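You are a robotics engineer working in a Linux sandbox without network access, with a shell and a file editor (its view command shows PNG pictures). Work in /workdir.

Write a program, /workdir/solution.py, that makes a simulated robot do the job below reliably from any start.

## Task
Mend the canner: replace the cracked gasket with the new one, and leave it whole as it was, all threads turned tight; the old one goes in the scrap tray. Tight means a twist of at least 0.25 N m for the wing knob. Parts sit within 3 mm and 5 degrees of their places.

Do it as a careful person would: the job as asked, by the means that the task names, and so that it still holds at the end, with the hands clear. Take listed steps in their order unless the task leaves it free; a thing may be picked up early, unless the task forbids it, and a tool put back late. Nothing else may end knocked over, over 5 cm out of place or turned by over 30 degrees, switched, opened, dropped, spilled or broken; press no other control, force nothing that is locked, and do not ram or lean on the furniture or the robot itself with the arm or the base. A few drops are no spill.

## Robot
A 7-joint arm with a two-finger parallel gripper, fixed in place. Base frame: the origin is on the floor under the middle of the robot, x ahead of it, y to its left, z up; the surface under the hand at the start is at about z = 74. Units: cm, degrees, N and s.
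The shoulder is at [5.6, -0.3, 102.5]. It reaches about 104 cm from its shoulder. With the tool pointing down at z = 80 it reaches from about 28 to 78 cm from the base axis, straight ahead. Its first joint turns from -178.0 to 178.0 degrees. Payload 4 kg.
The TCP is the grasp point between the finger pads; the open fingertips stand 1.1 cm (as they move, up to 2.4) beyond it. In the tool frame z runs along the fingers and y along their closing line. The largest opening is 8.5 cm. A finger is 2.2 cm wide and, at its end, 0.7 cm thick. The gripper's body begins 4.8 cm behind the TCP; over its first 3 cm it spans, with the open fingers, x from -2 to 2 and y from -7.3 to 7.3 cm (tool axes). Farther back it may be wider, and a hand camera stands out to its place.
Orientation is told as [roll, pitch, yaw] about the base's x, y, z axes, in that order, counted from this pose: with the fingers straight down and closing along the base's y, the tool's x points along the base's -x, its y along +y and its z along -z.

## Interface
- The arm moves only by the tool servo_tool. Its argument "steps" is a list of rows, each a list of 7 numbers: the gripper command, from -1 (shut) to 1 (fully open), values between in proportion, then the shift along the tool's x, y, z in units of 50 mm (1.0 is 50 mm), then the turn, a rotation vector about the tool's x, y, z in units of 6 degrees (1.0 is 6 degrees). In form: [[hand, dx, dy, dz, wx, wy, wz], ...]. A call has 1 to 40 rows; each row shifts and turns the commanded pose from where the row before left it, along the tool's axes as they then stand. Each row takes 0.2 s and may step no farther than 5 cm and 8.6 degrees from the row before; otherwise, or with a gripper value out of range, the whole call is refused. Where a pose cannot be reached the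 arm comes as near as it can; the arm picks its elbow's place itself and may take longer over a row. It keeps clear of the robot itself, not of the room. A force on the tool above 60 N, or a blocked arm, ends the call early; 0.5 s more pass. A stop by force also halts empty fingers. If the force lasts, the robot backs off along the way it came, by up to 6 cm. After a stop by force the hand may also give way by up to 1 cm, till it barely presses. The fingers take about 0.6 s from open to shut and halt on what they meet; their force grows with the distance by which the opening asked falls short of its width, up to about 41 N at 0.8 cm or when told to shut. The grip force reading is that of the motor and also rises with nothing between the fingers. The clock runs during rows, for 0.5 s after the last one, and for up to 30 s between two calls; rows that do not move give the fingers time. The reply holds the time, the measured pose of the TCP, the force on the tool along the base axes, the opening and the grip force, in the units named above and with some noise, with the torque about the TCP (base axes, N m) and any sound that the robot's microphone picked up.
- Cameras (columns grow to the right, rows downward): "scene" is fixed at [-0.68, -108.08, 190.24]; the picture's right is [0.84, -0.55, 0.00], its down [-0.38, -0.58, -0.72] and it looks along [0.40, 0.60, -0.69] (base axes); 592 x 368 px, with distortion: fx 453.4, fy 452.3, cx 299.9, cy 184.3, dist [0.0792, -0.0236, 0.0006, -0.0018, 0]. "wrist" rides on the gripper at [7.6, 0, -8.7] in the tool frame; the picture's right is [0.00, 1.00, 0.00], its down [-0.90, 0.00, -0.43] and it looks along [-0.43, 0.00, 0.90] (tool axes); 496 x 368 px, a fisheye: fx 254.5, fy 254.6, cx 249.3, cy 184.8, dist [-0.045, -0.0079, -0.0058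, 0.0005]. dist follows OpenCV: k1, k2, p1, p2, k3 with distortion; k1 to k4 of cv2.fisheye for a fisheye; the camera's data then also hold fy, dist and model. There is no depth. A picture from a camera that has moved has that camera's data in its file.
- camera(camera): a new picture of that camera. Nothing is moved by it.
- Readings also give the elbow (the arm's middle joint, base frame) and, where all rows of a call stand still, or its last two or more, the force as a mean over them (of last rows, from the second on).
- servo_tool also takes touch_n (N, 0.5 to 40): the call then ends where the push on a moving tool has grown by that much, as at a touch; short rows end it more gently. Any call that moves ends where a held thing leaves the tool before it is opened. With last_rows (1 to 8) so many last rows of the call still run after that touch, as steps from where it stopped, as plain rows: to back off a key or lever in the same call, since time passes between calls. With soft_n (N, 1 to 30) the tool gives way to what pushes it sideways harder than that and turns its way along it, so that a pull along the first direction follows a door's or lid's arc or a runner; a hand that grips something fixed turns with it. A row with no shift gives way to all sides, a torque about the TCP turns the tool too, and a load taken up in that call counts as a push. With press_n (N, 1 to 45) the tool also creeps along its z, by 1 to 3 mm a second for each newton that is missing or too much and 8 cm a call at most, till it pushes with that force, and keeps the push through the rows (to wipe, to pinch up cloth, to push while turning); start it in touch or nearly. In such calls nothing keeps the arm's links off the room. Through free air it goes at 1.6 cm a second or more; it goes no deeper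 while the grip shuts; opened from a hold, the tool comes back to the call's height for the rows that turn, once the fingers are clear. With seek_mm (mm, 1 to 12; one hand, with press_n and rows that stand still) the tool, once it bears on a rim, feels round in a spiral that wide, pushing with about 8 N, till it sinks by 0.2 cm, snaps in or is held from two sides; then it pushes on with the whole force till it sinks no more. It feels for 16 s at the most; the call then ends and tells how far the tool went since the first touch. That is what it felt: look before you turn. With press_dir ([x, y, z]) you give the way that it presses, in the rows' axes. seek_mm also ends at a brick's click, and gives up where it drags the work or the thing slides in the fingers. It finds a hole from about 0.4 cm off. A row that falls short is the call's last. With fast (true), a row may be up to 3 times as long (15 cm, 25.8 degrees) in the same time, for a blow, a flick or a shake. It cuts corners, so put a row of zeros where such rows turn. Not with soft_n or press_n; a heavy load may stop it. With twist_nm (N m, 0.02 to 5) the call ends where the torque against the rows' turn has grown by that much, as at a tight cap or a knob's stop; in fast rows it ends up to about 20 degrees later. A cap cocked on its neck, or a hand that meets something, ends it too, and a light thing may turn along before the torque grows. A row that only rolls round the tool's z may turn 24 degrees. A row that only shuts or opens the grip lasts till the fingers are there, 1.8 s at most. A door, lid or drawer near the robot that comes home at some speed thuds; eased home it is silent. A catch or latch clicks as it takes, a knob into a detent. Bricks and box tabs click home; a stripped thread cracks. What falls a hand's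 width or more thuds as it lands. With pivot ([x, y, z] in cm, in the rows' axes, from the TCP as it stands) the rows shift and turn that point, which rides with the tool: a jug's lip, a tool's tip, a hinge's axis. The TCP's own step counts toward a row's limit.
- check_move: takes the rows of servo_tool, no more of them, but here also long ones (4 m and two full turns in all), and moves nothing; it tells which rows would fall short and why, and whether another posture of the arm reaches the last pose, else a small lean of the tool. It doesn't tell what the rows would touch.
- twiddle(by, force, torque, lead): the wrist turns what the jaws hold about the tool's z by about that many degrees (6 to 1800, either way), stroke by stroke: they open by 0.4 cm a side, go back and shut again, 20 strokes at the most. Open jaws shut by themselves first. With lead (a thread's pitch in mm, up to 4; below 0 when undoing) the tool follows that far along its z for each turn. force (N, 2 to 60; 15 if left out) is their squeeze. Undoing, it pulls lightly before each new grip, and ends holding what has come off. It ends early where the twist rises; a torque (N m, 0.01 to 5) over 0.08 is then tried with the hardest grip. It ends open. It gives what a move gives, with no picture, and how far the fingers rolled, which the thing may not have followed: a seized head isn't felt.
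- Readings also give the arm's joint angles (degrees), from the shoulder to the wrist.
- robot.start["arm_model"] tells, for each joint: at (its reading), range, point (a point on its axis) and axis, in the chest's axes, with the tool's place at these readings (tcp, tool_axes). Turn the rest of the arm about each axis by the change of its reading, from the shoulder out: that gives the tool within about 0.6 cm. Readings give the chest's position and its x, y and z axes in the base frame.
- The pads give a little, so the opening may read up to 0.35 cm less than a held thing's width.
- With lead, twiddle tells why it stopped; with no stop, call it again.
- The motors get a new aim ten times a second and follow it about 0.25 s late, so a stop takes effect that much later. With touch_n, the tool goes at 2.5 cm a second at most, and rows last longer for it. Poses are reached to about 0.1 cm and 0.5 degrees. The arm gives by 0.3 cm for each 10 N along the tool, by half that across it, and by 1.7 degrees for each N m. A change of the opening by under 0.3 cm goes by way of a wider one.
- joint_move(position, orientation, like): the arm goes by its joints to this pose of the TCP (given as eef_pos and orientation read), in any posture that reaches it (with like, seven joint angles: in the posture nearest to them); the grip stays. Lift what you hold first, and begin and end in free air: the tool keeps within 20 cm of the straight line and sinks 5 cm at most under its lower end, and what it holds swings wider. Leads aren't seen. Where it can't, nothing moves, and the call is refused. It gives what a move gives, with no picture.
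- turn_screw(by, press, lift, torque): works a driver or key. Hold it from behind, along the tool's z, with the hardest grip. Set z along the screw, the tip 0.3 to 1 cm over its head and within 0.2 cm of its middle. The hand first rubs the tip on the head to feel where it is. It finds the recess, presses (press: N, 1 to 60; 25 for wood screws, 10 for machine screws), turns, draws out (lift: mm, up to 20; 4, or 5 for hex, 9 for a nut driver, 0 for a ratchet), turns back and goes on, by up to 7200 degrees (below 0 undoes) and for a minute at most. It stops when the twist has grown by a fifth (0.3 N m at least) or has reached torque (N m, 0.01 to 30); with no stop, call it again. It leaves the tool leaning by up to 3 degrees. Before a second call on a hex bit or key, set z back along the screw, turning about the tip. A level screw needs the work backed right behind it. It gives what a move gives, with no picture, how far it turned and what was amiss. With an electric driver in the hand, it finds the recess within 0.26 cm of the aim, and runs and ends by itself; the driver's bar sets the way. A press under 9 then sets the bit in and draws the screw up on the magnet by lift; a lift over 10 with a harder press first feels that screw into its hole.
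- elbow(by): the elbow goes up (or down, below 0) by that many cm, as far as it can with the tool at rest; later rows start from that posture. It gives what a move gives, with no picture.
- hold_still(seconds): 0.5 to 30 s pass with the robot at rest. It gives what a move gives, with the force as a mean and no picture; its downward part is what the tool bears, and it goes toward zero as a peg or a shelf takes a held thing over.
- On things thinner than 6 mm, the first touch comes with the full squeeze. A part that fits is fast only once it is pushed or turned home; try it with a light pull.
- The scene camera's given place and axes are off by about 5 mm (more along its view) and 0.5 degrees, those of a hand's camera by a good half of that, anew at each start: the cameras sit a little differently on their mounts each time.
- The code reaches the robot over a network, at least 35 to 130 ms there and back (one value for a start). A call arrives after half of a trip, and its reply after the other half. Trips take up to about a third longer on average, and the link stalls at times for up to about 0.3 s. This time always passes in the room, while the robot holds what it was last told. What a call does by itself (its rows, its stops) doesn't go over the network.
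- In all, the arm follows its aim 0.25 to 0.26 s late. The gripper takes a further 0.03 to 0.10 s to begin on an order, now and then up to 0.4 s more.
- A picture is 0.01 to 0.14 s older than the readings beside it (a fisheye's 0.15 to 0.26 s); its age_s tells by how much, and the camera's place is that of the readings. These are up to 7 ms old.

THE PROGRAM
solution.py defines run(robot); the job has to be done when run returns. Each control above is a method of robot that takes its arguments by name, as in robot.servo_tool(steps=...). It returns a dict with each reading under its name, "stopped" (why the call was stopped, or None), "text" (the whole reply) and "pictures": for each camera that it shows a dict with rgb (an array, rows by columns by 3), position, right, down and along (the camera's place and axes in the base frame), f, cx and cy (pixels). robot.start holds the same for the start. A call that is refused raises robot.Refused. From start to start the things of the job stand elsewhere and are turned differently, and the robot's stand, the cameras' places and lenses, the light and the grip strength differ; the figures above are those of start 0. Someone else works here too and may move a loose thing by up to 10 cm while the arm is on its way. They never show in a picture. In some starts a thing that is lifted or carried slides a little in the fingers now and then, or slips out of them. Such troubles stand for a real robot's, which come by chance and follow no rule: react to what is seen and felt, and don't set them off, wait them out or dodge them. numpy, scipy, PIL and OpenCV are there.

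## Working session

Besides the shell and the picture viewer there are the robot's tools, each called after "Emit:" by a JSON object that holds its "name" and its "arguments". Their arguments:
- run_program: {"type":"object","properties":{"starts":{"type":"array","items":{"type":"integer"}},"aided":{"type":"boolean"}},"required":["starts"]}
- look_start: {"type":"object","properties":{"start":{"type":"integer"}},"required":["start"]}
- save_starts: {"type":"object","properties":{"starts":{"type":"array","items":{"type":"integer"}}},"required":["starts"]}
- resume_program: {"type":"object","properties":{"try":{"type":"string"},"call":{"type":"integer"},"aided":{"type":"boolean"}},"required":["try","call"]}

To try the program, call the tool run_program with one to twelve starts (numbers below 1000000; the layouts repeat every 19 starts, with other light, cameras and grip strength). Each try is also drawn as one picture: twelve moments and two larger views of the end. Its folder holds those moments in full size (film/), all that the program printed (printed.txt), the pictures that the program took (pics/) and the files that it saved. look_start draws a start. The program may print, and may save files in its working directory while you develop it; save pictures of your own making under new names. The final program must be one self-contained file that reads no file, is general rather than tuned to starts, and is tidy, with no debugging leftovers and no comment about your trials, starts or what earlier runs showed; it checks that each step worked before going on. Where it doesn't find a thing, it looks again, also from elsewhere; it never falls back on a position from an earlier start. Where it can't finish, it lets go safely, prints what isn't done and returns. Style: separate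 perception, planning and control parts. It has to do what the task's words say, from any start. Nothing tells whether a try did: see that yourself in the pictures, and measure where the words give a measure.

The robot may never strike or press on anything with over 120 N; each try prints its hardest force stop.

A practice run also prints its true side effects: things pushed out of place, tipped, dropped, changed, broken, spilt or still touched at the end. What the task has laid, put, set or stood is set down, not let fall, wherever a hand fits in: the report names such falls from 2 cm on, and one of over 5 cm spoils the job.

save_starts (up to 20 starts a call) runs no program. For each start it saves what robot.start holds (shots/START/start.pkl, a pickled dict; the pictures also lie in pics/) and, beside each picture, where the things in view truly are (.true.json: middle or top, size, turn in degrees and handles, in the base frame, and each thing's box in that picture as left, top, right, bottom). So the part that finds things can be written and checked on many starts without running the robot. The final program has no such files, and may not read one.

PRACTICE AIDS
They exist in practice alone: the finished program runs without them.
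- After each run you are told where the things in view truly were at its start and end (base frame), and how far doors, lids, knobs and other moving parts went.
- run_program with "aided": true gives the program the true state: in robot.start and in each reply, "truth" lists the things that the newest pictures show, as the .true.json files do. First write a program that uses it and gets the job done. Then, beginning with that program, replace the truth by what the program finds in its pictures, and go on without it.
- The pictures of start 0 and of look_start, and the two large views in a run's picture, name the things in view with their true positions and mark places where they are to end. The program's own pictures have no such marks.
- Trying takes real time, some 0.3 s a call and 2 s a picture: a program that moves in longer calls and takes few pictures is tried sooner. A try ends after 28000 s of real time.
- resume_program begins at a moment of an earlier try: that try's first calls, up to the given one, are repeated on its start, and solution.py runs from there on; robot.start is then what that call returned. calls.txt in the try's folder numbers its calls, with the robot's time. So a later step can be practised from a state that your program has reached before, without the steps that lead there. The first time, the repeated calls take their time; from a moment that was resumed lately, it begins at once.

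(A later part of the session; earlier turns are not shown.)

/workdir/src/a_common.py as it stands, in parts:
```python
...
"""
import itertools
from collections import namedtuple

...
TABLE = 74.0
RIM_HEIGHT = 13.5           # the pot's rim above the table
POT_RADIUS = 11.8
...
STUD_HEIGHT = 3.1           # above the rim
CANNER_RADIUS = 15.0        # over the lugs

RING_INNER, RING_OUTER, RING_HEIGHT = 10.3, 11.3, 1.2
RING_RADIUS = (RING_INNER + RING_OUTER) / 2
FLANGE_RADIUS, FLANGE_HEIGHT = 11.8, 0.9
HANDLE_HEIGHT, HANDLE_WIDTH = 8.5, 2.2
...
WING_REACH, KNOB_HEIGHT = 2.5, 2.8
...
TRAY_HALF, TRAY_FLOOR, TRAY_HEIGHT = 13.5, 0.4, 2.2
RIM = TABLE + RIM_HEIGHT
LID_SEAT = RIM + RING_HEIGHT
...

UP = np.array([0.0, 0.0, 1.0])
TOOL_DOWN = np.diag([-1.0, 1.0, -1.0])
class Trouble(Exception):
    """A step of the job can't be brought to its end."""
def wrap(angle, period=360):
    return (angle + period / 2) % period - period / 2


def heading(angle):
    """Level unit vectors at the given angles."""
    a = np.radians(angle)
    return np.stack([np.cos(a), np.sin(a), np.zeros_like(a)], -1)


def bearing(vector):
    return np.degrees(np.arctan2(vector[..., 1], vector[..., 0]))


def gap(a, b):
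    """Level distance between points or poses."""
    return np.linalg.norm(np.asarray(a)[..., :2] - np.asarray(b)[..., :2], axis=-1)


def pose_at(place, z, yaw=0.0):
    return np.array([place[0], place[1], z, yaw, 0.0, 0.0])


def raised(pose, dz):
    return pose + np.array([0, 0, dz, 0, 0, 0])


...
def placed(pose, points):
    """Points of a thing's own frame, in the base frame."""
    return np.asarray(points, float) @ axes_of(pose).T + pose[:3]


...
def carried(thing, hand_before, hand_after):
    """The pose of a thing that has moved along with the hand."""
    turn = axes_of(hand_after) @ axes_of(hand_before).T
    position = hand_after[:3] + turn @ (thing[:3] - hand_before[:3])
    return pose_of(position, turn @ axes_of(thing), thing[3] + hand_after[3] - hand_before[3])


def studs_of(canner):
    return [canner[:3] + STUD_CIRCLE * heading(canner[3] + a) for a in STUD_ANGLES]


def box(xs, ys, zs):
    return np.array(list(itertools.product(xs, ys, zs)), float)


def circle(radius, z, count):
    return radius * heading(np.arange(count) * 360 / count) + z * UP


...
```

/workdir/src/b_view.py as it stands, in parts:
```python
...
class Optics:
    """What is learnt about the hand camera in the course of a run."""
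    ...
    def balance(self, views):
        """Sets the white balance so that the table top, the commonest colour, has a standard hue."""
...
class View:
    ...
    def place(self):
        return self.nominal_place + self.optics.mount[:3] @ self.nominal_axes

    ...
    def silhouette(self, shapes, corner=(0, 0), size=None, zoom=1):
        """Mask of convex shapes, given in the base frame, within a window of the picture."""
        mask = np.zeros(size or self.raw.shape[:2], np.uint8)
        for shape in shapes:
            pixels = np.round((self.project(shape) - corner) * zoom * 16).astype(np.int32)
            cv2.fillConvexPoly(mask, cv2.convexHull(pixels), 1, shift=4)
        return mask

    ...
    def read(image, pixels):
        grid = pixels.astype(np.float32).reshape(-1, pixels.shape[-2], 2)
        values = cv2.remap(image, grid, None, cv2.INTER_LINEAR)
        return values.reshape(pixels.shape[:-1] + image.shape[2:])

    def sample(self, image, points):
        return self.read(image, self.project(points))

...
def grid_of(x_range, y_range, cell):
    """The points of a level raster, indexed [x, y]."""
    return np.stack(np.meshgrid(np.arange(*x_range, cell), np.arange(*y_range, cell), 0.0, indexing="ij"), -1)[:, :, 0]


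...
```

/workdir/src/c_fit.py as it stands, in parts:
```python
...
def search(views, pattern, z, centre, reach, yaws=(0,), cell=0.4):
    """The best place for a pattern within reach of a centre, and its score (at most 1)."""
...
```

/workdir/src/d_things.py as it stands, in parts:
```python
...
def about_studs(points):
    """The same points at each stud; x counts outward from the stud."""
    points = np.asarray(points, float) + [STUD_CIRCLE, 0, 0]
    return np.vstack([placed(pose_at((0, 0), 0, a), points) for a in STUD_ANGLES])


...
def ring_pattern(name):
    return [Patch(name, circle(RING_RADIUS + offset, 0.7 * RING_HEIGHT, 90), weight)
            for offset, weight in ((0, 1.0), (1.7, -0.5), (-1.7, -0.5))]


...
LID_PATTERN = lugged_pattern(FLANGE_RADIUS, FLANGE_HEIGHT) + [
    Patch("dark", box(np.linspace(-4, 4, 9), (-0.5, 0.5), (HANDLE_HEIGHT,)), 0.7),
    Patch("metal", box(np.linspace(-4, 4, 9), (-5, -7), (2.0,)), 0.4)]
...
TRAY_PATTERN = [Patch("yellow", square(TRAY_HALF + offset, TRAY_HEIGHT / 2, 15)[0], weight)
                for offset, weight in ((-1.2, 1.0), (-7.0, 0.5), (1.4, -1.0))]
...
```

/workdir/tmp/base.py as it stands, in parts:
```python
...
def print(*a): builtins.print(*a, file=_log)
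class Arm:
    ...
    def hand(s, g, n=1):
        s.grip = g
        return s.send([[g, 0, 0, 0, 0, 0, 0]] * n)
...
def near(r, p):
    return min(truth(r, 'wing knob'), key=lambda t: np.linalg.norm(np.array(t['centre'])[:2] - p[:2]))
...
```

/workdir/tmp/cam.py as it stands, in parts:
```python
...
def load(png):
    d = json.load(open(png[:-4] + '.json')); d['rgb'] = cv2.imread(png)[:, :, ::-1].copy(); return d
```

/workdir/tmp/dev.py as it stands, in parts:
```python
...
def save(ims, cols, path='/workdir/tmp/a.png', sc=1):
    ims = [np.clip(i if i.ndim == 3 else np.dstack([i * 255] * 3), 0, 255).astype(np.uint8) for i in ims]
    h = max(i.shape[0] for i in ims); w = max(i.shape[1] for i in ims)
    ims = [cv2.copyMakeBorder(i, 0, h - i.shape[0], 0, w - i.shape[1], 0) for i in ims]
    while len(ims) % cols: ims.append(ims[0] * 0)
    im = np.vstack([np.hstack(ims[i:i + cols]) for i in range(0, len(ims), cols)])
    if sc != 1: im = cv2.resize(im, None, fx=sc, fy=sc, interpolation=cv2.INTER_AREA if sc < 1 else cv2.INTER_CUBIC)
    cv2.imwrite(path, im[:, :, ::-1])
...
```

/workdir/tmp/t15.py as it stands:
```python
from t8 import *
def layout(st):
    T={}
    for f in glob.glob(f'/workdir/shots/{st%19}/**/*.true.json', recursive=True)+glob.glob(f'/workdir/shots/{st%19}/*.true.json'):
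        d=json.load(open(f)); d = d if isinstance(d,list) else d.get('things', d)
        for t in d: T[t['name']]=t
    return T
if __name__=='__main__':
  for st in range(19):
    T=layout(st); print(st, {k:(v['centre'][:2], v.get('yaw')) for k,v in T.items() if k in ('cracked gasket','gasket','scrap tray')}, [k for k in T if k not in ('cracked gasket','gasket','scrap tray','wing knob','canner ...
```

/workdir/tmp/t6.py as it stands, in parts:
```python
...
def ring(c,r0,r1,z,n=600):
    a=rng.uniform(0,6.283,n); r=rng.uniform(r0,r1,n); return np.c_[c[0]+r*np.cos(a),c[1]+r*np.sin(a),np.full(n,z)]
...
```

View /workdir/tmp/a.png

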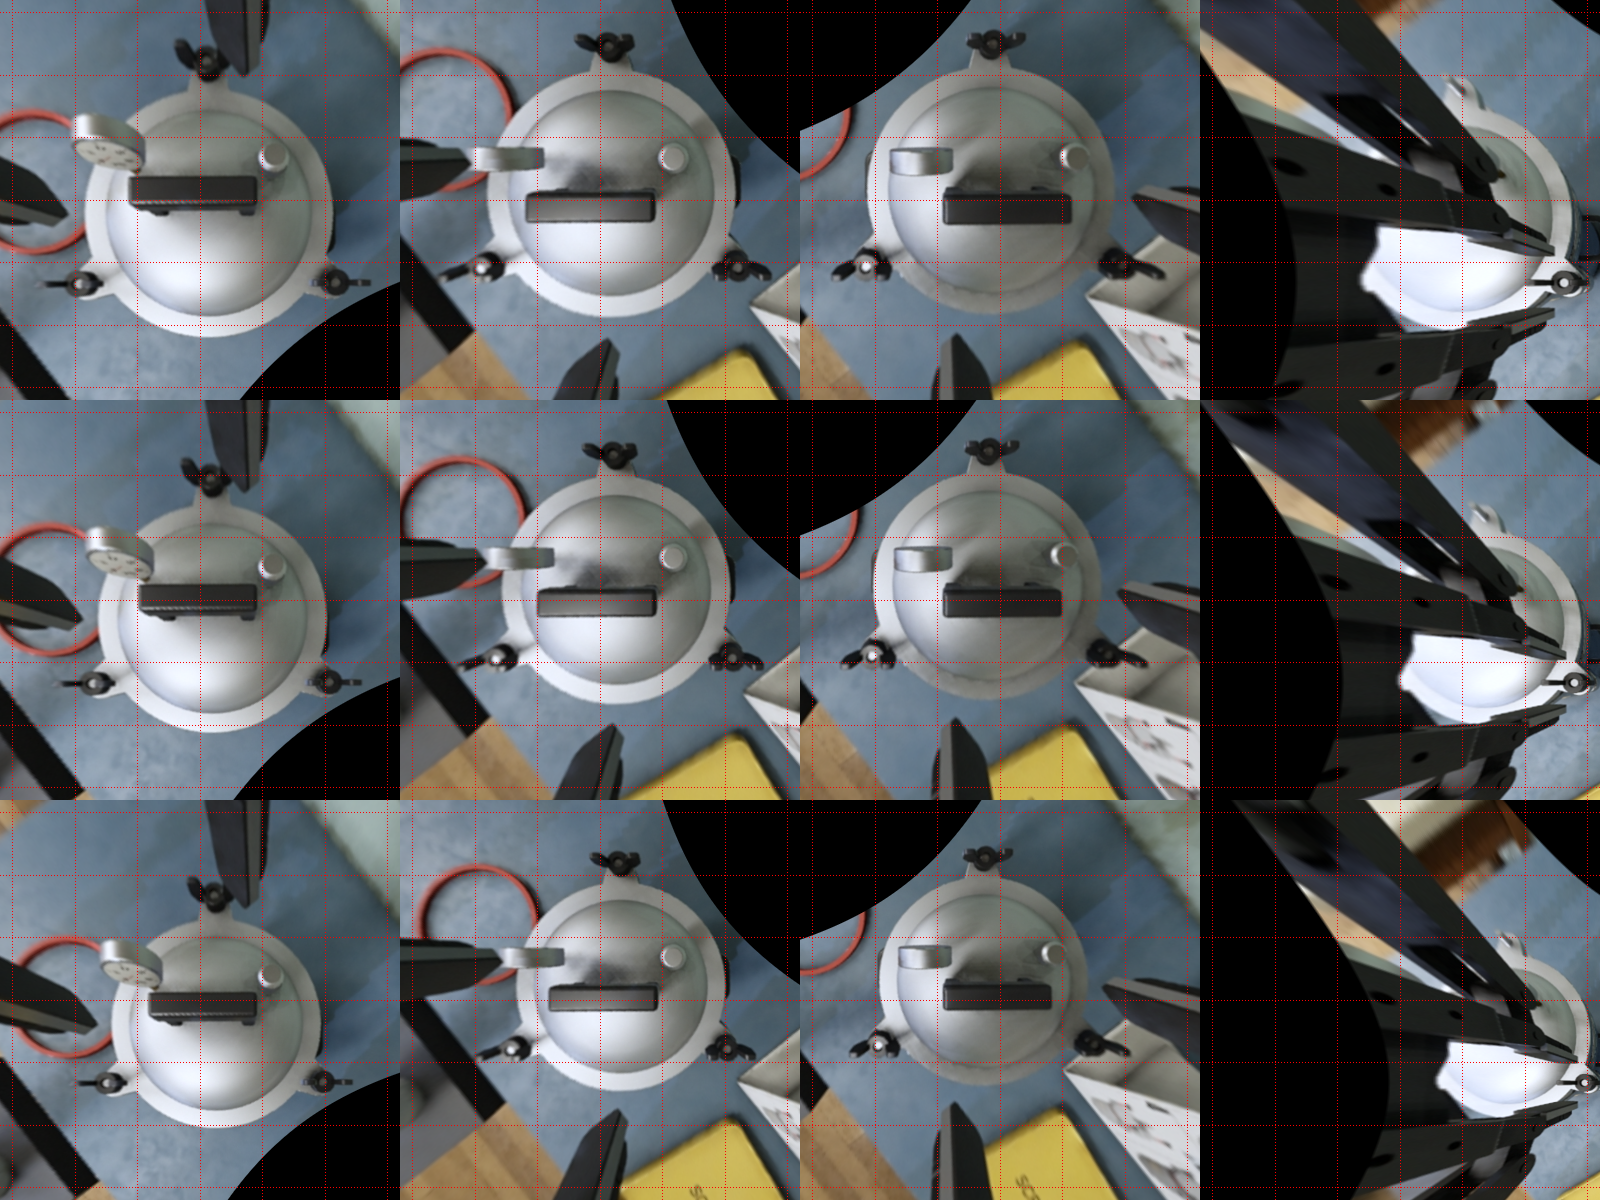

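```bash
cd /workdir; cat > src/e_plan.py <<'EOF'


# =============================================================================
# Planning: reach, free room, places and ways
# =============================================================================

SHOULDER = np.array([5.8, 0.0, 102.5])
ARM_REACH, WRIST_HEIGHT, NEAREST = 72.0, 30.0, 29.0
TALL = TABLE + 28       # what stands on the table and isn't part of the job may be this high

# Things as sets of upright discs: x, y, radius, bottom and top in the thing's own frame.
LUG_PLACES = about_studs([[0, 0, 0]])[:, :2]
LID_DISCS = np.array([[0, 0, FLANGE_RADIUS, 0, 1], [0, 0, 9.5, 0, 4], [0, 0, 8.3, 0, HANDLE_HEIGHT]]
                     + [[x, y, 1.8, 0, 1] for x, y in LUG_PLACES])
POT_DISCS = np.array([[0, 0, POT_RADIUS, -RIM_HEIGHT, RING_HEIGHT]]
                     + [[x, y, 2.5, -2, 5] for x, y in LUG_PLACES]
                     + [[x, y, 2.6, -5, 0] for x, y, _ in box((-12, 12), (-2, 2), (0,))])
RING_DISCS = np.array([[0, 0, RING_OUTER, 0, RING_HEIGHT]])
KNOB_DISCS = np.array([[0, 0, WING_REACH, 0, KNOB_HEIGHT]])
TRAY_DISCS = np.array([[x, y, 3.2, 0, TRAY_HEIGHT] for x, y, _ in box(*[np.linspace(-10.8, 10.8, 5)] * 2, (0,))])
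HAND_DISCS = np.array([[0, 0, 3.0, -2.4, 60], [0, 0, 5.2, 2.0, 60], [0, 5.3, 2.6, 4.5, 60],
                       [0, -5.3, 2.6, 4.5, 60], [-7.8, 0, 4.0, 6.5, 60]])
DISCS = dict(pot=POT_DISCS, lid=LID_DISCS, gasket=RING_DISCS, knob=KNOB_DISCS, tray=TRAY_DISCS, hand=HAND_DISCS)


def azimuth(place):
    return bearing(np.asarray(place)[..., :2] - SHOULDER[:2])


def facing(place, yaw, period=180, middle=180):
    """The equivalent yaw that is nearest to middle, counted from the arm's direction.

    At 180 the wrist joint is in the middle of its range and the camera on the far side of the hand.
    """
    wanted = azimuth(place) + middle
    return wanted + wrap(yaw - wanted, period)


def overreach(pose):
    return np.linalg.norm(placed(pose, WRIST_HEIGHT * UP) - SHOULDER) - ARM_REACH


def in_reach(pose):
    return overreach(pose) <= 0 and gap(pose, SHOULDER) >= NEAREST


def leaning_out(pose):
    """The pose with the fingers leaning outward just as much as the arm needs to reach it."""
    step = np.concatenate([np.zeros(4), 0.5 * heading(azimuth(pose) - 90)[:2]])
    for _ in range(60):
        if overreach(pose) <= 0:
            break
        pose = pose + step
    return pose


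def discs_at(kind, poses):
    """A thing's discs in the base frame, for one upright pose or an array of them."""
    own = DISCS[kind]
    poses = np.asarray(poses)[..., None, :]
    centres = poses[..., :2] + own[:, :1] * heading(poses[..., 3])[..., :2] + own[:, 1:2] * heading(poses[..., 3] + 90)[..., :2]
    return np.concatenate([centres, np.broadcast_to(own[:, 2:3], centres.shape[:-1] + (1,)), poses[..., 2:3] + own[:, 3:]], -1)


def line(start, end, stride=2.0):
    count = int(max(np.linalg.norm((end - start)[:3]) / stride, abs(end[3] - start[3]) / 10)) + 2
    return np.linspace(start, end, count)


class Scene:
    """The table top and the things on it, as they were last seen."""

    def __init__(self, grid, bare):
        """bare tells for each point of the grid whether it is table with no stranger on it."""
        self.grid = grid
        self.things = {}
        hull = cv2.convexHull(cv2.findNonZero(bare.astype(np.uint8)))
        top = cv2.erode(cv2.fillConvexPoly(np.zeros(bare.shape, np.uint8), hull, 1), np.ones((5, 5), np.uint8))
        strangers = cv2.morphologyEx(top & ~bare, cv2.MORPH_OPEN, np.ones((5, 5), np.uint8))
        strangers = cv2.dilate(strangers, np.ones((5, 5), np.uint8)) & ~bare
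        self.footing_map, self.stranger_map = (cv2.distanceTransform(m.astype(np.uint8), cv2.DIST_L2, 0) - 0.5
                                               for m in (bare, 1 - strangers))

    def _read(self, layer, places):
        cells = np.round(np.asarray(places)[..., :2] - self.grid[0, 0, :2]).astype(int)
        cells = np.clip(cells, 0, np.array(layer.shape) - 1)
        return layer[cells[..., 0], cells[..., 1]]

    def footing(self, places):
        """How far the bare table extends round each place."""
        return self._read(self.footing_map, places)

    def room(self, kind, poses, skip=(), headroom=1.0):
        """The clearance of a thing at each of the poses from all but the skipped things."""
        own = discs_at(kind, poses)
        clear = np.where(own[..., 3] < TALL, self._read(self.stranger_map, own) - own[..., 2], 99.0)
        for name, pose in self.things.items():
            if name not in skip:
                other = discs_at(kind_of(name), pose)
                apart = gap(own[..., None, :], other) - own[..., 2:3] - other[:, 2]
                level = (own[..., 3:4] < other[:, 4] + headroom) & (own[..., 4:5] + headroom > other[:, 3])
                clear = np.minimum(clear, np.where(level, apart, 99.0).min(axis=-1))
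        return clear.min(axis=-1)

    def places(self, z, yaw, nearest, farthest):
        """Upright poses on the grid, within a range of distances from the shoulder."""
        points = self.grid.reshape(-1, 3)
        points = points[(gap(points, SHOULDER) >= nearest) & (gap(points, SHOULDER) <= farthest)]
        return np.column_stack([points + z * UP, np.tile([yaw, 0, 0], (len(points), 1))])


def kind_of(name):
    """"new gasket" is a gasket and "first knob" a knob."""
    return name.split()[-1]


def shortfall(value, wanted):
    return np.maximum(wanted - value, 0)


def plan_slide(scene, goal, skip=("pot", "lid")):
    """Poses along which the canner can be slid to the goal, or None."""
    start = scene.things["pot"]
    needed = min(1.0, scene.room("pot", start, skip) - 0.4, scene.room("pot", goal, skip) - 0.4)
    middle = (start + goal) / 2
    detours = sorted(box(np.arange(-12, 13, 3), np.arange(-12, 13, 3), (0,)), key=np.linalg.norm)
    for detour in detours:
        via = middle + np.concatenate([detour, np.zeros(3)])
        poses = np.vstack([line(start, via), line(via, goal)])
        if (gap(via, SHOULDER) <= max(gap(start, SHOULDER), gap(goal, SHOULDER))
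                and scene.footing(poses).min() > 9 and scene.room("pot", poses, skip).min() >= needed):
            return [via, goal]
    return None


def plan_work_place(scene, skip=("pot", "lid")):
    """A pose of the canner at which the hand can turn all three knobs, or None."""
    home = scene.things["pot"]
    poses = np.vstack([scene.places(RIM, home[3] + turn, 40, 60) for turn in (0, -20, 20)])
    studs = discs_at("pot", poses)[:, 1:4]
    farthest, nearest = gap(studs, SHOULDER).max(axis=1), gap(studs, SHOULDER).min(axis=1)
    room = scene.room("pot", poses, skip)
    sweep = scene._read(scene.stranger_map, studs).min(axis=1)
    fits = (farthest < 66.5) & (nearest > 32) & (room > 1.2) & (sweep > 12) & (scene.footing(poses) > 14)
    cost = (0.3 * gap(poses, home) + 0.2 * np.abs(poses[:, 3] - home[3]) + 2 * shortfall(-farthest, -63)
            + 2 * shortfall(room, 4) + shortfall(sweep, 14) + shortfall(nearest, 36))
    for index in np.flatnonzero(fits)[np.argsort(cost[fits])][:150:3]:
        if plan_slide(scene, poses[index], skip):
            return poses[index]
    return None


def plan_rest(scene, name, yaw, near):
    """A free place on the table for the lid or a gasket, or None."""
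    kind = kind_of(name)
    poses = scene.places(TABLE, yaw, 33, 65)
    room = np.min([scene.room(kind, raised(poses, dz), (name,)) for dz in (0, RIM_HEIGHT - 1.5)], axis=0)
    footing = scene.footing(poses)
    fits = (room > 1.0) & (footing > 11.0)
    cost = 0.2 * gap(poses, near) + 3 * shortfall(room, 4.5) + 2 * shortfall(footing, 15) + shortfall(-gap(poses, SHOULDER), -61)
    return poses[fits][cost[fits].argmin()] if fits.any() else None


def plan_knob_rest(scene, name, near):
    """A free place on the table for a knob, with its wings turned so that the hand fits in."""
    poses = np.vstack([scene.places(TABLE, yaw, 31, 66) for yaw in (0, 45, 90, 135)])
    poses = poses[scene.footing(poses) > 4.5]
    poses[:, 3] = facing(poses, poses[:, 3])
    room = np.minimum(scene.room("knob", poses, (name,)), scene.room("hand", raised(poses, KNOB_GRIP), (name,)))
    cost = 0.15 * gap(poses, near) + 2 * shortfall(room, 4.5) + shortfall(scene.footing(poses), 9)
    return poses[room > 1.0][cost[room > 1.0].argmin()] if (room > 1.0).any() else None


def ring_grips(ring):
    """All ways of taking a gasket across its cord, as poses of the hand."""
    places = [(ring[:3] + RING_RADIUS * heading(angle), angle + side) for angle in range(0, 360, 10) for side in (90, -90)]
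    return np.array([pose_at(place, ring[2] + RING_GRIP, facing(place, yaw, 360)) for place, yaw in places])


def awkwardness(scene, hands, skip):
    """A cost for each pose of the hand; infinite where it can't be taken."""
    wrist = np.abs(hands[:, 3] - azimuth(hands) - 180)
    room = scene.room("hand", hands, skip, headroom=0)
    possible = np.array([in_reach(raised(hand, 4)) for hand in hands]) & (wrist < 125) & (room > 0.5)
    cost = 0.02 * wrist + 0.1 * shortfall(-wrist, -80) + 2 * shortfall(room, 3) + 0.5 * shortfall(gap(hands, SHOULDER), 34)
    return np.where(possible, cost + 0.5 * shortfall(-gap(hands, SHOULDER), -60), np.inf)


def plan_way(scene, start, end, load=None):
    """Poses that take the hand, and a load (name, pose at the start), over or round all things.

    The way goes up, across and down. Both ends are taken to be clear above.
    """
    skip = () if load is None else (load[0],)
    sideways = np.concatenate([heading(bearing(end - start) + 90), np.zeros(3)])
    lowest = max(start[2], end[2])
    options = itertools.product(np.arange(lowest, max(lowest + 1, TALL + 12), 2.0), (0, -5, 5, -10, 10, -16, 16))
    for z, detour in sorted(options, key=lambda option: option[0] + 0.4 * abs(option[1])):
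        first, last = raised(start, z - start[2]), raised(end, z - end[2])
        via = (first + last) / 2 + detour * sideways
        hands = np.vstack([line(first, via), line(via, last)])
        room = scene.room("hand", hands, skip, headroom=2.0).min()
        if load is not None:
            loads = np.array([carried(load[1], start, hand) for hand in hands])
            room = min(room, scene.room(kind_of(load[0]), loads, skip, headroom=2.0).min())
        if room > 1.5 and gap(hands, SHOULDER).min() >= min(NEAREST, gap(start, SHOULDER), gap(end, SHOULDER)) - 0.1:
            return [first, via, last, end] if detour else [first, last, end]
    raise Trouble("there is no free way for the hand")
EOF
python3 - <<'EOF'
p='/workdir/src/a_common.py'; s=open(p).read()
s=s.replace('''UP = np.array''','''# Height of the TCP over a thing's foot when the thing is taken.
LID_GRIP, RING_GRIP, KNOB_GRIP = 7.05, 2.7, 2.8

UP = np.array''',1)
s=s.replace("CANNER_RADIUS = 15.0        # over the lugs\n","")
open(p,'w').write(s)
EOF
cat >> src/d_things.py <<'EOF'


def bare_table(views, grid, known):
    """Which points of a 1 cm grid are table top with nothing on it but the known things.

    known lists the level discs (x, y, radius) that those things cover.
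    """
    points = grid + TABLE * UP
    bare = np.max([v.sample(v.map("blue"), points) * v.sample(v.clear, points) for v in views], axis=0) > 0.4
    for x, y, radius in known:
        bare |= gap(grid, (x, y)) < radius
    kernel = np.ones((3, 3), np.uint8)
    bare = cv2.morphologyEx(cv2.morphologyEx(bare.astype(np.uint8), cv2.MORPH_CLOSE, kernel), cv2.MORPH_OPEN, kernel)
    _, parts, sizes, _ = cv2.connectedComponentsWithStats(bare, connectivity=4)
    return parts == 1 + sizes[1:, cv2.CC_STAT_AREA].argmax()
EOF
cd tmp; cat > t18.py <<'EOF'
from t15 import *
def paint(sc, extra=()):
    k=4
    im = np.dstack([(sc.footing_map>0)*120+(sc.stranger_map<0)*120, (sc.footing_map>0)*140,(sc.footing_map>0)*170]).astype(np.uint8)
    im = cv2.resize(im,None,fx=k,fy=k,interpolation=cv2.INTER_NEAREST)
    def px(p): return (int((p[1]-sc.grid[0,0,1]+.5)*k), int((p[0]-sc.grid[0,0,0]+.5)*k))
    col=dict(pot=(255,255,255),lid=(0,255,0),gasket=(255,0,0),knob=(0,0,0),tray=(255,255,0),hand=(255,0,255))
    for n,p in list(sc.things.items())+list(extra):
        for d in discs_at(kind_of(n),p): cv2.circle(im,px(d),int(d[2]*k),col[kind_of(n)] if not n.startswith('home') else (90,90,90),1)
    cv2.circle(im,px(SHOULDER),66*k,(0,0,255),1)
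    return im[::-1,::-1]
if __name__=='__main__':
  ims=[]
  for st in (20,21,22,23,25,27,29,30,32,34,35,37):
    o = Optics(); vs=[V(f'008_start{st}/s{i}', o) for i in (1,2,3)]; o.balance(vs)
    g, s = search(vs, TRAY_PATTERN, 74, (50,0), 70, np.arange(0,90,6), cell=0.8)
    r, sr = search(vs, ring_pattern('red'), 74, (50,0), 60, cell=0.5)
    c, sc = search(vs, LID_PATTERN, LID_SEAT, (62,0), 35, np.arange(0,360,5), cell=0.5)
    pot = raised(c,-1.2); things={'pot':pot,'lid':c,'new gasket':r,'tray':g}
    grid = grid_of((10,110),(-85,85),1.0)
    known = [(d[0],d[1],d[2]+1.5) for n,p in things.items() for d in discs_at(kind_of(n),p)]+[(36,-2,8)]
    t0=time.time()
    S = Scene(grid, bare_table(vs, grid, known)); S.things=things
    w = plan_work_place(S); t1=time.time()
    if w is None: print(st,'no work place'); ims.append(paint(S)); continue
    way = plan_slide(S,w); rm=S.room('pot',w,('pot','lid'))
    S.things['pot']=w; S.things['lid']=raised(w,1.2)
    l = plan_rest(S,'lid',w[3],w); t2=time.time()
    ex=[('home pot',pot)]
    if l is not None: S.things['lid']=l
    for i in range(3):
        k = plan_knob_rest(S,f'{i} knob',w)
        if k is not None: S.things[f'{i} knob']=k; ex.append(('hand',k))
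    gr = ring_grips(r); cost=awkwardness(S,gr,('new gasket',)); ex.append(('hand',gr[cost.argmin()]))
    print(st,'home',pot[:4],'work',w[:4],'via',(way[0]-(pot+w)/2)[:2],'room',round(rm,1),'far',gap(np.array(studs_of(w)),SHOULDER).max().round(1),'lid',None if l is None else (l[:2], S.room('lid',l,('lid',)).round(1)),'grip',cost.min().round(1),round(t1-t0,1),round(t2-t1,1),round(time.time()-t2,1))
    ims.append(paint(S,ex))
  save(ims,3,sc=0.78)
EOF
python3 t18.py
```

```text
20 home [ 70.5 -10.   87.5 275. ] work [ 47.   30.   87.5 275. ] via [6. 6.] room 4.0 far 62.8 lid (array([69.,  7.]), np.float64(4.6)) grip 0.0 0.2 0.1 0.4
21 home [ 69.   17.5  87.5 265. ] work [ 48.   31.   87.5 265. ] via [0. 0.] room 4.4 far 63.1 lid (array([68.,  7.]), np.float64(4.5)) grip 0.2 0.1 0.1 0.4
22 home [ 72.5  -1.5  87.5 320. ] work [ 60.   -5.   87.5 320. ] via [0. 0.] room 7.0 far 63.0 lid (array([64., 28.]), np.float64(4.4)) grip 0.1 0.1 0.1 0.4
23 home [ 72.   12.5  87.5 310. ] work [ 56.    9.   87.5 310. ] via [0. 0.] room 7.2 far 63.0 lid None grip 0.0 0.1 0.1 0.4
25 home [ 70.5  13.   87.5 255. ] work [ 42.   39.   87.5 255. ] via [-6. 12.] room 3.4 far 61.4 lid (array([66.,  2.]), np.float64(4.5)) grip 0.1 0.3 0.1 0.5
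27 home [ 68.5  -2.5  87.5 250. ] work [ 54.   -9.   87.5 250. ] via [0. 0.] room 4.0 far 62.3 lid (array([66., 21.]), np.float64(5.1)) grip 0.2 0.1 0.1 0.4
29 home [ 68.5  -2.5  87.5 300. ] work [ 56.   -1.   87.5 300. ] via [0. 0.] room 12.2 far 62.1 lid None grip 0.0 0.2 0.1 0.4
30 home [ 69.   -1.   87.5 270. ] work [ 55.   -1.   87.5 270. ] via [0. 0.] room 7.9 far 62.6 lid (array([63., 28.]), np.float64(1.0)) grip 0.0 0.1 0.1 0.4
32 home [ 67.  -20.5  87.5 265. ] work [ 54.   12.   87.5 265. ] via [0. 3.] room 4.2 far 62.5 lid (array([ 64., -20.]), np.float64(3.5)) grip 0.2 0.1 0.1 0.4
34 home [ 72.  -13.   87.5 245. ] work [ 54.   22.   87.5 245. ] via [3. 0.] room 4.2 far 62.5 lid (array([ 65., -16.]), np.float64(4.7)) grip 0.1 0.1 0.1 0.4
35 home [ 72.5  -6.5  87.5 320. ] work [ 57.    8.   87.5 320. ] via [0. 0.] room 4.2 far 62.5 lid (array([35., 32.]), np.float64(7.2)) grip 0.2 0.2 0.1 0.4
37 home [ 73.    3.5  87.5 245. ] work [ 55.   -7.   87.5 245. ] via [0. 0.] room 2.5 far 62.6 lid (array([50., 42.]), np.float64(5.1)) grip 0.0 0.1 0.1 0.4
```

View /workdir/tmp/a.png

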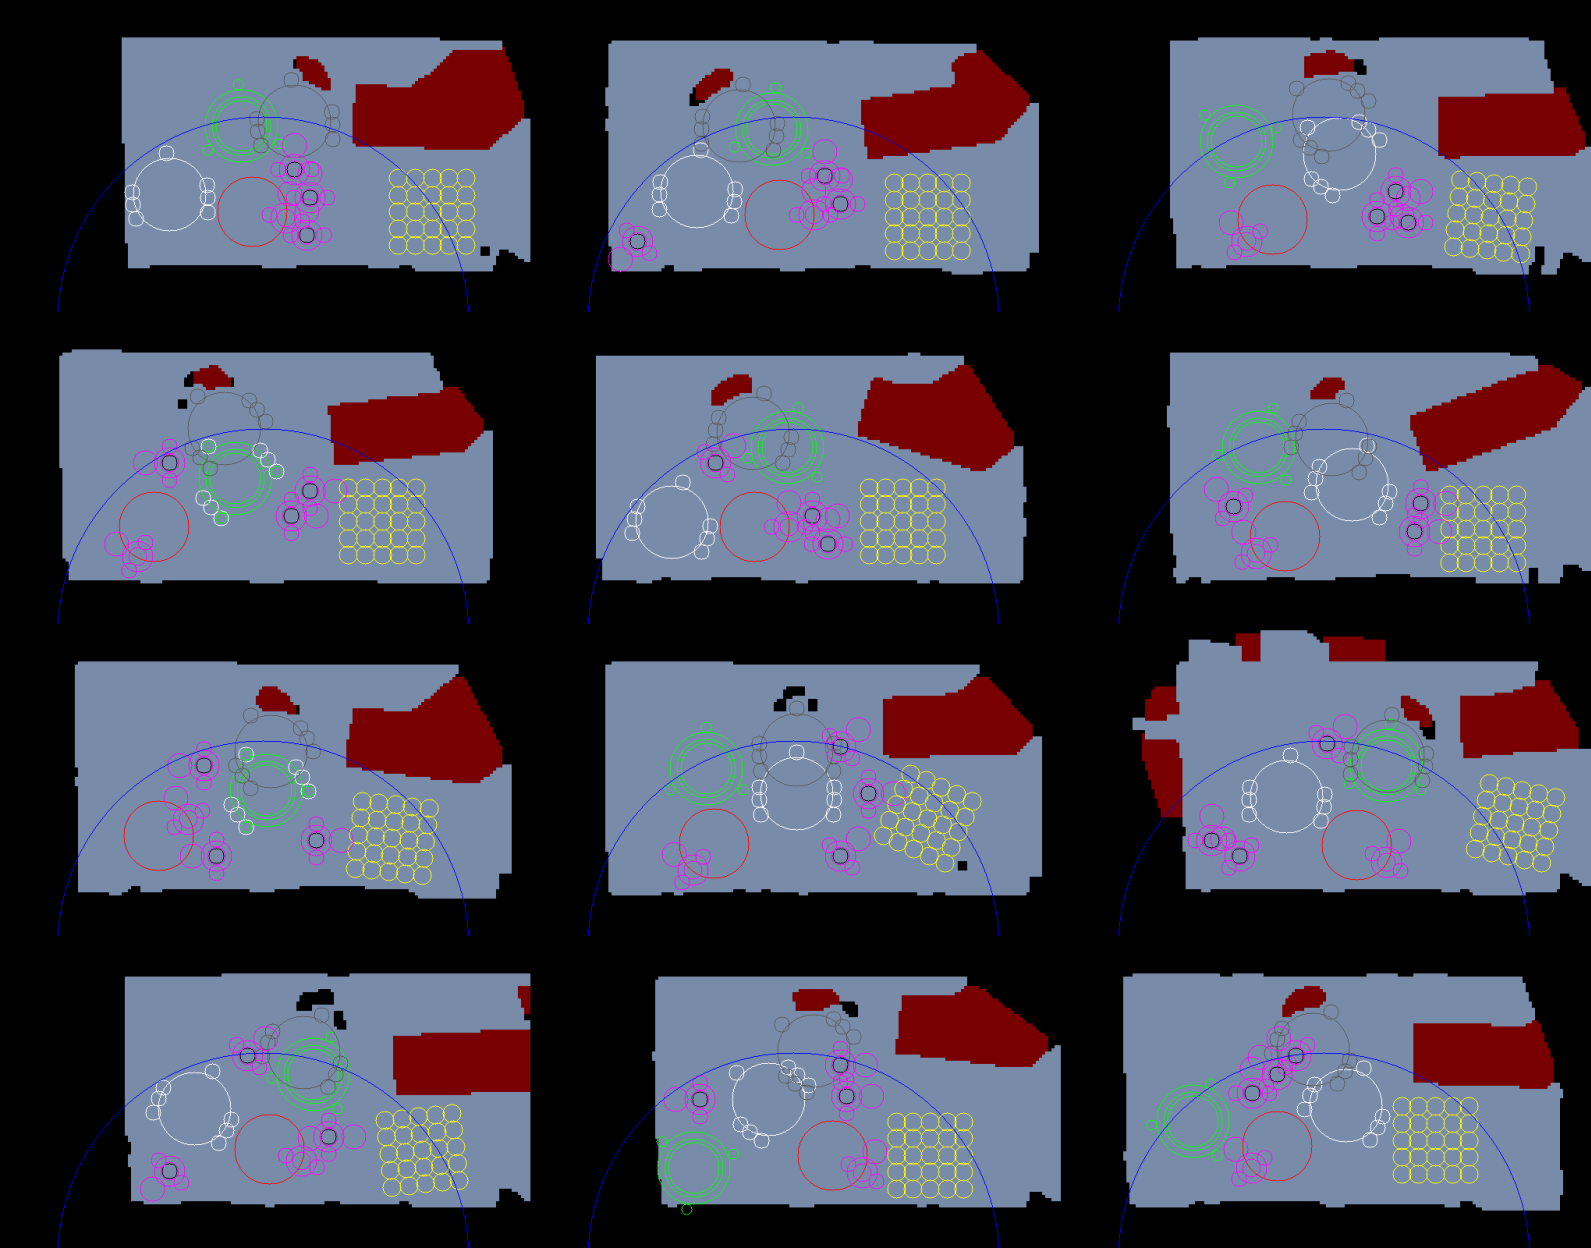

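```bash
cd /workdir; python3 - <<'EOF'
p='/workdir/src/d_things.py'; s=open(p).read()
s=s[:s.index('def bare_table')]+'''def bare_table(views, grid, canner, flat_things):
    """Which points of a 1 cm grid are table top with nothing on it but the things of the job.

    flat_things lists the discs (x, y, radius) that the gasket and the tray cover.
    """
    points = grid + TABLE * UP
    body = placed(canner, np.vstack([circle(r, z, 24) for r, z in ((12.5, -RIM_HEIGHT), (16, -4), (16, 5), (9, 10))]))
    shown = np.array([v.sample(v.clear, points) > 0.5 for v in views])
    blue = np.array([v.sample(v.map("blue"), points) > 0.4 for v in views])
    hidden = np.array([v.sample(v.silhouette([body]), points) > 0 for v in views])
    bare = (shown & blue).any(axis=0) | (shown.any(axis=0) & (hidden | ~shown).all(axis=0))
    for x, y, radius in flat_things:
        bare |= gap(grid, (x, y)) < radius + 1.5
    bare = cv2.morphologyEx(bare.astype(np.uint8), cv2.MORPH_CLOSE, np.ones((3, 3), np.uint8))
    bare = cv2.morphologyEx(bare, cv2.MORPH_OPEN, np.ones((7, 7), np.uint8))
    _, parts, sizes, _ = cv2.connectedComponentsWithStats(bare, connectivity=4)
    return parts == 1 + sizes[1:, cv2.CC_STAT_AREA].argmax()
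'''
open(p,'w').write(s)
p='/workdir/src/e_plan.py'; s=open(p).read()
a=s.index('class Scene'); b=s.index('def ring_grips')
s=s[:a]+'''def kind_of(name):
    """A "new gasket" is a gasket, and a "first knob" a knob."""
    return name.split()[-1]


def shortfall(value, wanted):
    return np.maximum(wanted - value, 0)


def excess(value, limit):
    return np.maximum(value - limit, 0)


class Scene:
    """The table top and the things on it, as they were last seen."""

    def __init__(self, grid, bare, things):
        """bare tells for each point of the 1 cm grid whether it is table with no stranger on it."""
        self.grid, self.things = grid, things
        kernel = np.ones((5, 5), np.uint8)
        hull = cv2.convexHull(cv2.findNonZero(bare.astype(np.uint8)))
        top = cv2.erode(cv2.fillConvexPoly(np.zeros(bare.shape, np.uint8), hull, 1), kernel)
        strangers = cv2.dilate(cv2.morphologyEx(top & ~bare, cv2.MORPH_OPEN, kernel), kernel) & ~bare
        self._footing, self._strangers = (cv2.distanceTransform(m.astype(np.uint8), cv2.DIST_L2, 0) - 0.5
                                          for m in (bare, 1 - strangers))

    def imagining(self, changes):
        """A copy in which things stand elsewhere, or are gone (None)."""
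        other = copy.copy(self)
        other.things = {name: pose for name, pose in {**self.things, **changes}.items() if pose is not None}
        return other

    def _read(self, layer, places):
        cells = np.round(np.asarray(places)[..., :2] - self.grid[0, 0, :2]).astype(int)
        cells = np.clip(cells, 0, np.array(layer.shape) - 1)
        return layer[cells[..., 0], cells[..., 1]]

    def footing(self, places):
        """How far the bare table extends round each place."""
        return self._read(self._footing, places)

    def to_strangers(self, places):
        return self._read(self._strangers, places)

    def room(self, kind, poses, skip=(), headroom=1.0):
        """The clearance of a thing at each of the poses from all but the skipped things."""
        own = discs_at(kind, poses)
        clear = np.where(own[..., 3] < TALL, self.to_strangers(own) - own[..., 2], 99.0)
        for name, pose in self.things.items():
            if name not in skip:
                other = discs_at(kind_of(name), pose)
                apart = gap(own[..., None, :], other) - own[..., 2:3] - other[:, 2]
                level = (own[..., 3:4] < other[:, 4] + headroom) & (own[..., 4:5] + headroom > other[:, 3])
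                clear = np.minimum(clear, np.where(level, apart, 99.0).min(axis=-1))
        return clear.min(axis=-1)

    def places(self, z, yaws, distances, footing, spacing=2):
        """Upright poses over the table, within a range of distances from the shoulder."""
        points = self.grid[::spacing, ::spacing].reshape(-1, 3)
        distance = gap(points, SHOULDER)
        points = points[(distance >= distances[0]) & (distance <= distances[1]) & (self.footing(points) > footing)]
        return np.vstack([np.column_stack([points + z * UP, np.tile([yaw, 0, 0], (len(points), 1))]) for yaw in yaws])


def cheapest(poses, cost, fits):
    """The best of the fitting poses and its cost, or None at an infinite cost."""
    if not fits.any():
        return None, np.inf
    return poses[fits][cost[fits].argmin()], cost[fits].min()


def plan_rest(scene, name, yaws, near, spacing=1):
    """A free place on the table for the lid or a gasket, and its cost."""
    kind = kind_of(name)
    poses = scene.places(TABLE, yaws, (33, 66 if kind == "lid" else 72), 11.0, spacing)
    room = np.min([scene.room(kind, raised(poses, dz), (name,)) for dz in (0, RIM_HEIGHT - 1.5)], axis=0)
    cost = (0.1 * gap(poses, near) + 0.03 * np.abs(poses[:, 3] - near[3]) + 3 * shortfall(room, 3.5)
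            + 1.5 * shortfall(scene.footing(poses), 14) + excess(gap(poses, SHOULDER), 62))
    return cheapest(poses, cost, room > 1.0)


def plan_lid_rest(scene, spacing=1):
    pot = scene.things["pot"]
    return plan_rest(scene, "lid", pot[3] + np.array([0, -30, 30, 60]), pot, spacing)


def plan_knob_rest(scene, name, near):
    """A free place on the table for a knob, with its wings turned so that the hand fits in."""
    poses = scene.places(TABLE, (0, 45, 90, 135), (31, 66), 4.5)
    poses[:, 3] = facing(poses, poses[:, 3])
    room = np.minimum(scene.room("knob", poses, (name,)), scene.room("hand", raised(poses, KNOB_GRIP), (name,)))
    cost = 0.15 * gap(poses, near) + 2 * shortfall(room, 4.5) + shortfall(scene.footing(poses), 10)
    return cheapest(poses, cost, room > 1.0)[0]


def plan_slide(scene, goal):
    """Poses along which the canner can be slid to the goal, or None."""
    start, own = scene.things["pot"], ("pot", "lid")
    needed = min(1.5, scene.room("pot", np.array([start, goal]), own).min() - 0.4)
    offsets = np.arange(-12, 13, 4)
    for detour in sorted(box(offsets, offsets, (0,)), key=np.linalg.norm):
        via = (start + goal) / 2 + np.concatenate([detour, np.zeros(3)])
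        poses = np.vstack([line(start, via), line(via, goal)])
        if (gap(via, SHOULDER) <= max(gap(start, SHOULDER), gap(goal, SHOULDER))
                and scene.footing(poses).min() > 9 and scene.room("pot", poses, own).min() >= needed):
            return [via, goal]
    return None


def plan_work_place(scene):
    """A pose of the canner at which the hand can turn all three knobs and that leaves room for the lid."""
    home = scene.things["pot"]
    poses = scene.places(RIM, home[3] + np.arange(-60, 61, 20), (38, 60), 13.5)
    studs = discs_at("pot", poses)[:, 1:4]
    farthest, nearest = gap(studs, SHOULDER).max(axis=1), gap(studs, SHOULDER).min(axis=1)
    room, sweep = scene.room("pot", poses, ("pot", "lid")), scene.to_strangers(studs).min(axis=1)
    cost = (0.3 * gap(poses, home) + 0.08 * np.abs(poses[:, 3] - home[3]) + 2 * excess(farthest, 63.5)
            + 2 * shortfall(room, 3) + shortfall(sweep, 14) + shortfall(nearest, 35))
    open_ = (farthest < 66.5) & (nearest > 31) & (room > 1.2) & (sweep > 12)
    best, best_cost = None, np.inf
    while open_.any() and cost[open_].min() < best_cost:
        pose, own_cost = cheapest(poses, cost, open_)
        open_ &= (gap(poses, pose) > 2.1) | (np.abs(poses[:, 3] - pose[3]) > 21)
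        total = own_cost + plan_lid_rest(scene.imagining({"pot": pose}), spacing=2)[1]
        if total < best_cost and plan_slide(scene, pose):
            best, best_cost = pose, total
    return best


'''+s[b:]
s=s.replace("0.1 * shortfall(-wrist, -80)","0.1 * excess(wrist, 80)").replace("0.5 * shortfall(-gap(hands, SHOULDER), -60)","0.5 * excess(gap(hands, SHOULDER), 60)")
open(p,'w').write(s)
p='/workdir/src/a_common.py'; s=open(p).read()
s=s.replace("import itertools\n","import copy\nimport itertools\n")
open(p,'w').write(s)
EOF
cd tmp; python3 - <<'EOF'
s=open('t18.py').read()
s=s.replace('footing_map','_footing').replace('stranger_map','_strangers')
s=s.replace("known = [(d[0],d[1],d[2]+1.5) for n,p in things.items() for d in discs_at(kind_of(n),p)]+[(36,-2,8)]","known = [d[:3] for n in ('tray','new gasket') for d in discs_at(kind_of(n),things[n])]+[(36,-2,7)]")
s=s.replace("S = Scene(grid, bare_table(vs, grid, known)); S.things=things","S = Scene(grid, bare_table(vs, grid, pot, known), things)")
s=s.replace("l = plan_rest(S,'lid',w[3],w)","l = plan_lid_rest(S)[0]").replace("(l[:2],","(l[:4],")
open('t18.py','w').write(s)
EOF
python3 t18.py
```

```text
20 home [ 70.5 -10.   87.5 275. ] work [ 48.   29.   87.5 275. ] via [8. 8.] room 3.2 far 63.2 lid (array([ 68.,   6.,  74., 275.]), np.float64(3.5)) grip 0.3 0.5 0.2 0.1
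21 home [ 69.   17.5  87.5 265. ] work [ 50.   29.   87.5 265. ] via [0. 0.] room 3.2 far 63.9 lid (array([ 67.,   2.,  74., 265.]), np.float64(3.5)) grip 0.2 0.7 0.1 0.1
22 home [ 72.5  -1.5  87.5 320. ] work [ 60.   -1.   87.5 320. ] via [0. 0.] room 4.2 far 63.5 lid (array([ 40., -20.,  74., 350.]), np.float64(4.0)) grip 0.1 0.4 0.2 0.1
23 home [ 72.   12.5  87.5 310. ] work [ 58.   11.   87.5 330. ] via [0. 0.] room 6.6 far 63.1 lid (array([ 38.,  -8.,  74., 360.]), np.float64(4.0)) grip 0.0 1.4 0.1 0.1
25 home [ 70.5  13.   87.5 255. ] work [ 44.   39.   87.5 255. ] via [4. 4.] room 3.6 far 62.5 lid (array([ 67.,  10.,  74., 255.]), np.float64(3.5)) grip 0.1 0.5 0.2 0.1
27 home [ 68.5  -2.5  87.5 250. ] work [ 60.   -1.   87.5 210. ] via [0. 0.] room 3.1 far 62.2 lid (array([ 59.,  30.,  74., 210.]), np.float64(4.6)) grip 0.2 0.5 0.1 0.1
29 home [ 68.5  -2.5  87.5 300. ] work [ 54.  -11.   87.5 280. ] via [0. 0.] room 4.7 far 62.0 lid (array([ 66.,  17.,  74., 280.]), np.float64(3.5)) grip 0.0 2.7 0.2 0.1
30 home [ 69.   -1.   87.5 270. ] work [ 54.  -11.   87.5 270. ] via [0. 0.] room 6.1 far 62.6 lid (array([ 65.,  17.,  74., 240.]), np.float64(4.3)) grip 0.0 3.3 0.2 0.1
32 home [ 67.  -20.5  87.5 265. ] work [ 54.   11.   87.5 265. ] via [4. 0.] room 3.4 far 62.3 lid (array([ 63., -21.,  74., 265.]), np.float64(3.6)) grip 0.2 0.8 0.1 0.1
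34 home [ 72.  -13.   87.5 245. ] work [ 54.   21.   87.5 245. ] via [4. 4.] room 3.3 far 62.3 lid (array([ 67.,  -8.,  74., 245.]), np.float64(3.6)) grip 0.1 0.5 0.1 0.1
35 home [ 72.5  -6.5  87.5 320. ] work [ 60.    3.   87.5 320. ] via [0. 0.] room 3.0 far 64.2 lid (array([ 38.,  26.,  74., 320.]), np.float64(6.7)) grip 0.2 0.4 0.1 0.1
37 home [ 73.    3.5  87.5 245. ] work [ 56.   -7.   87.5 245. ] via [0. 0.] room 2.8 far 63.6 lid (array([ 53.,  40.,  74., 245.]), np.float64(4.2)) grip 0.0 0.2 0.2 0.1
```

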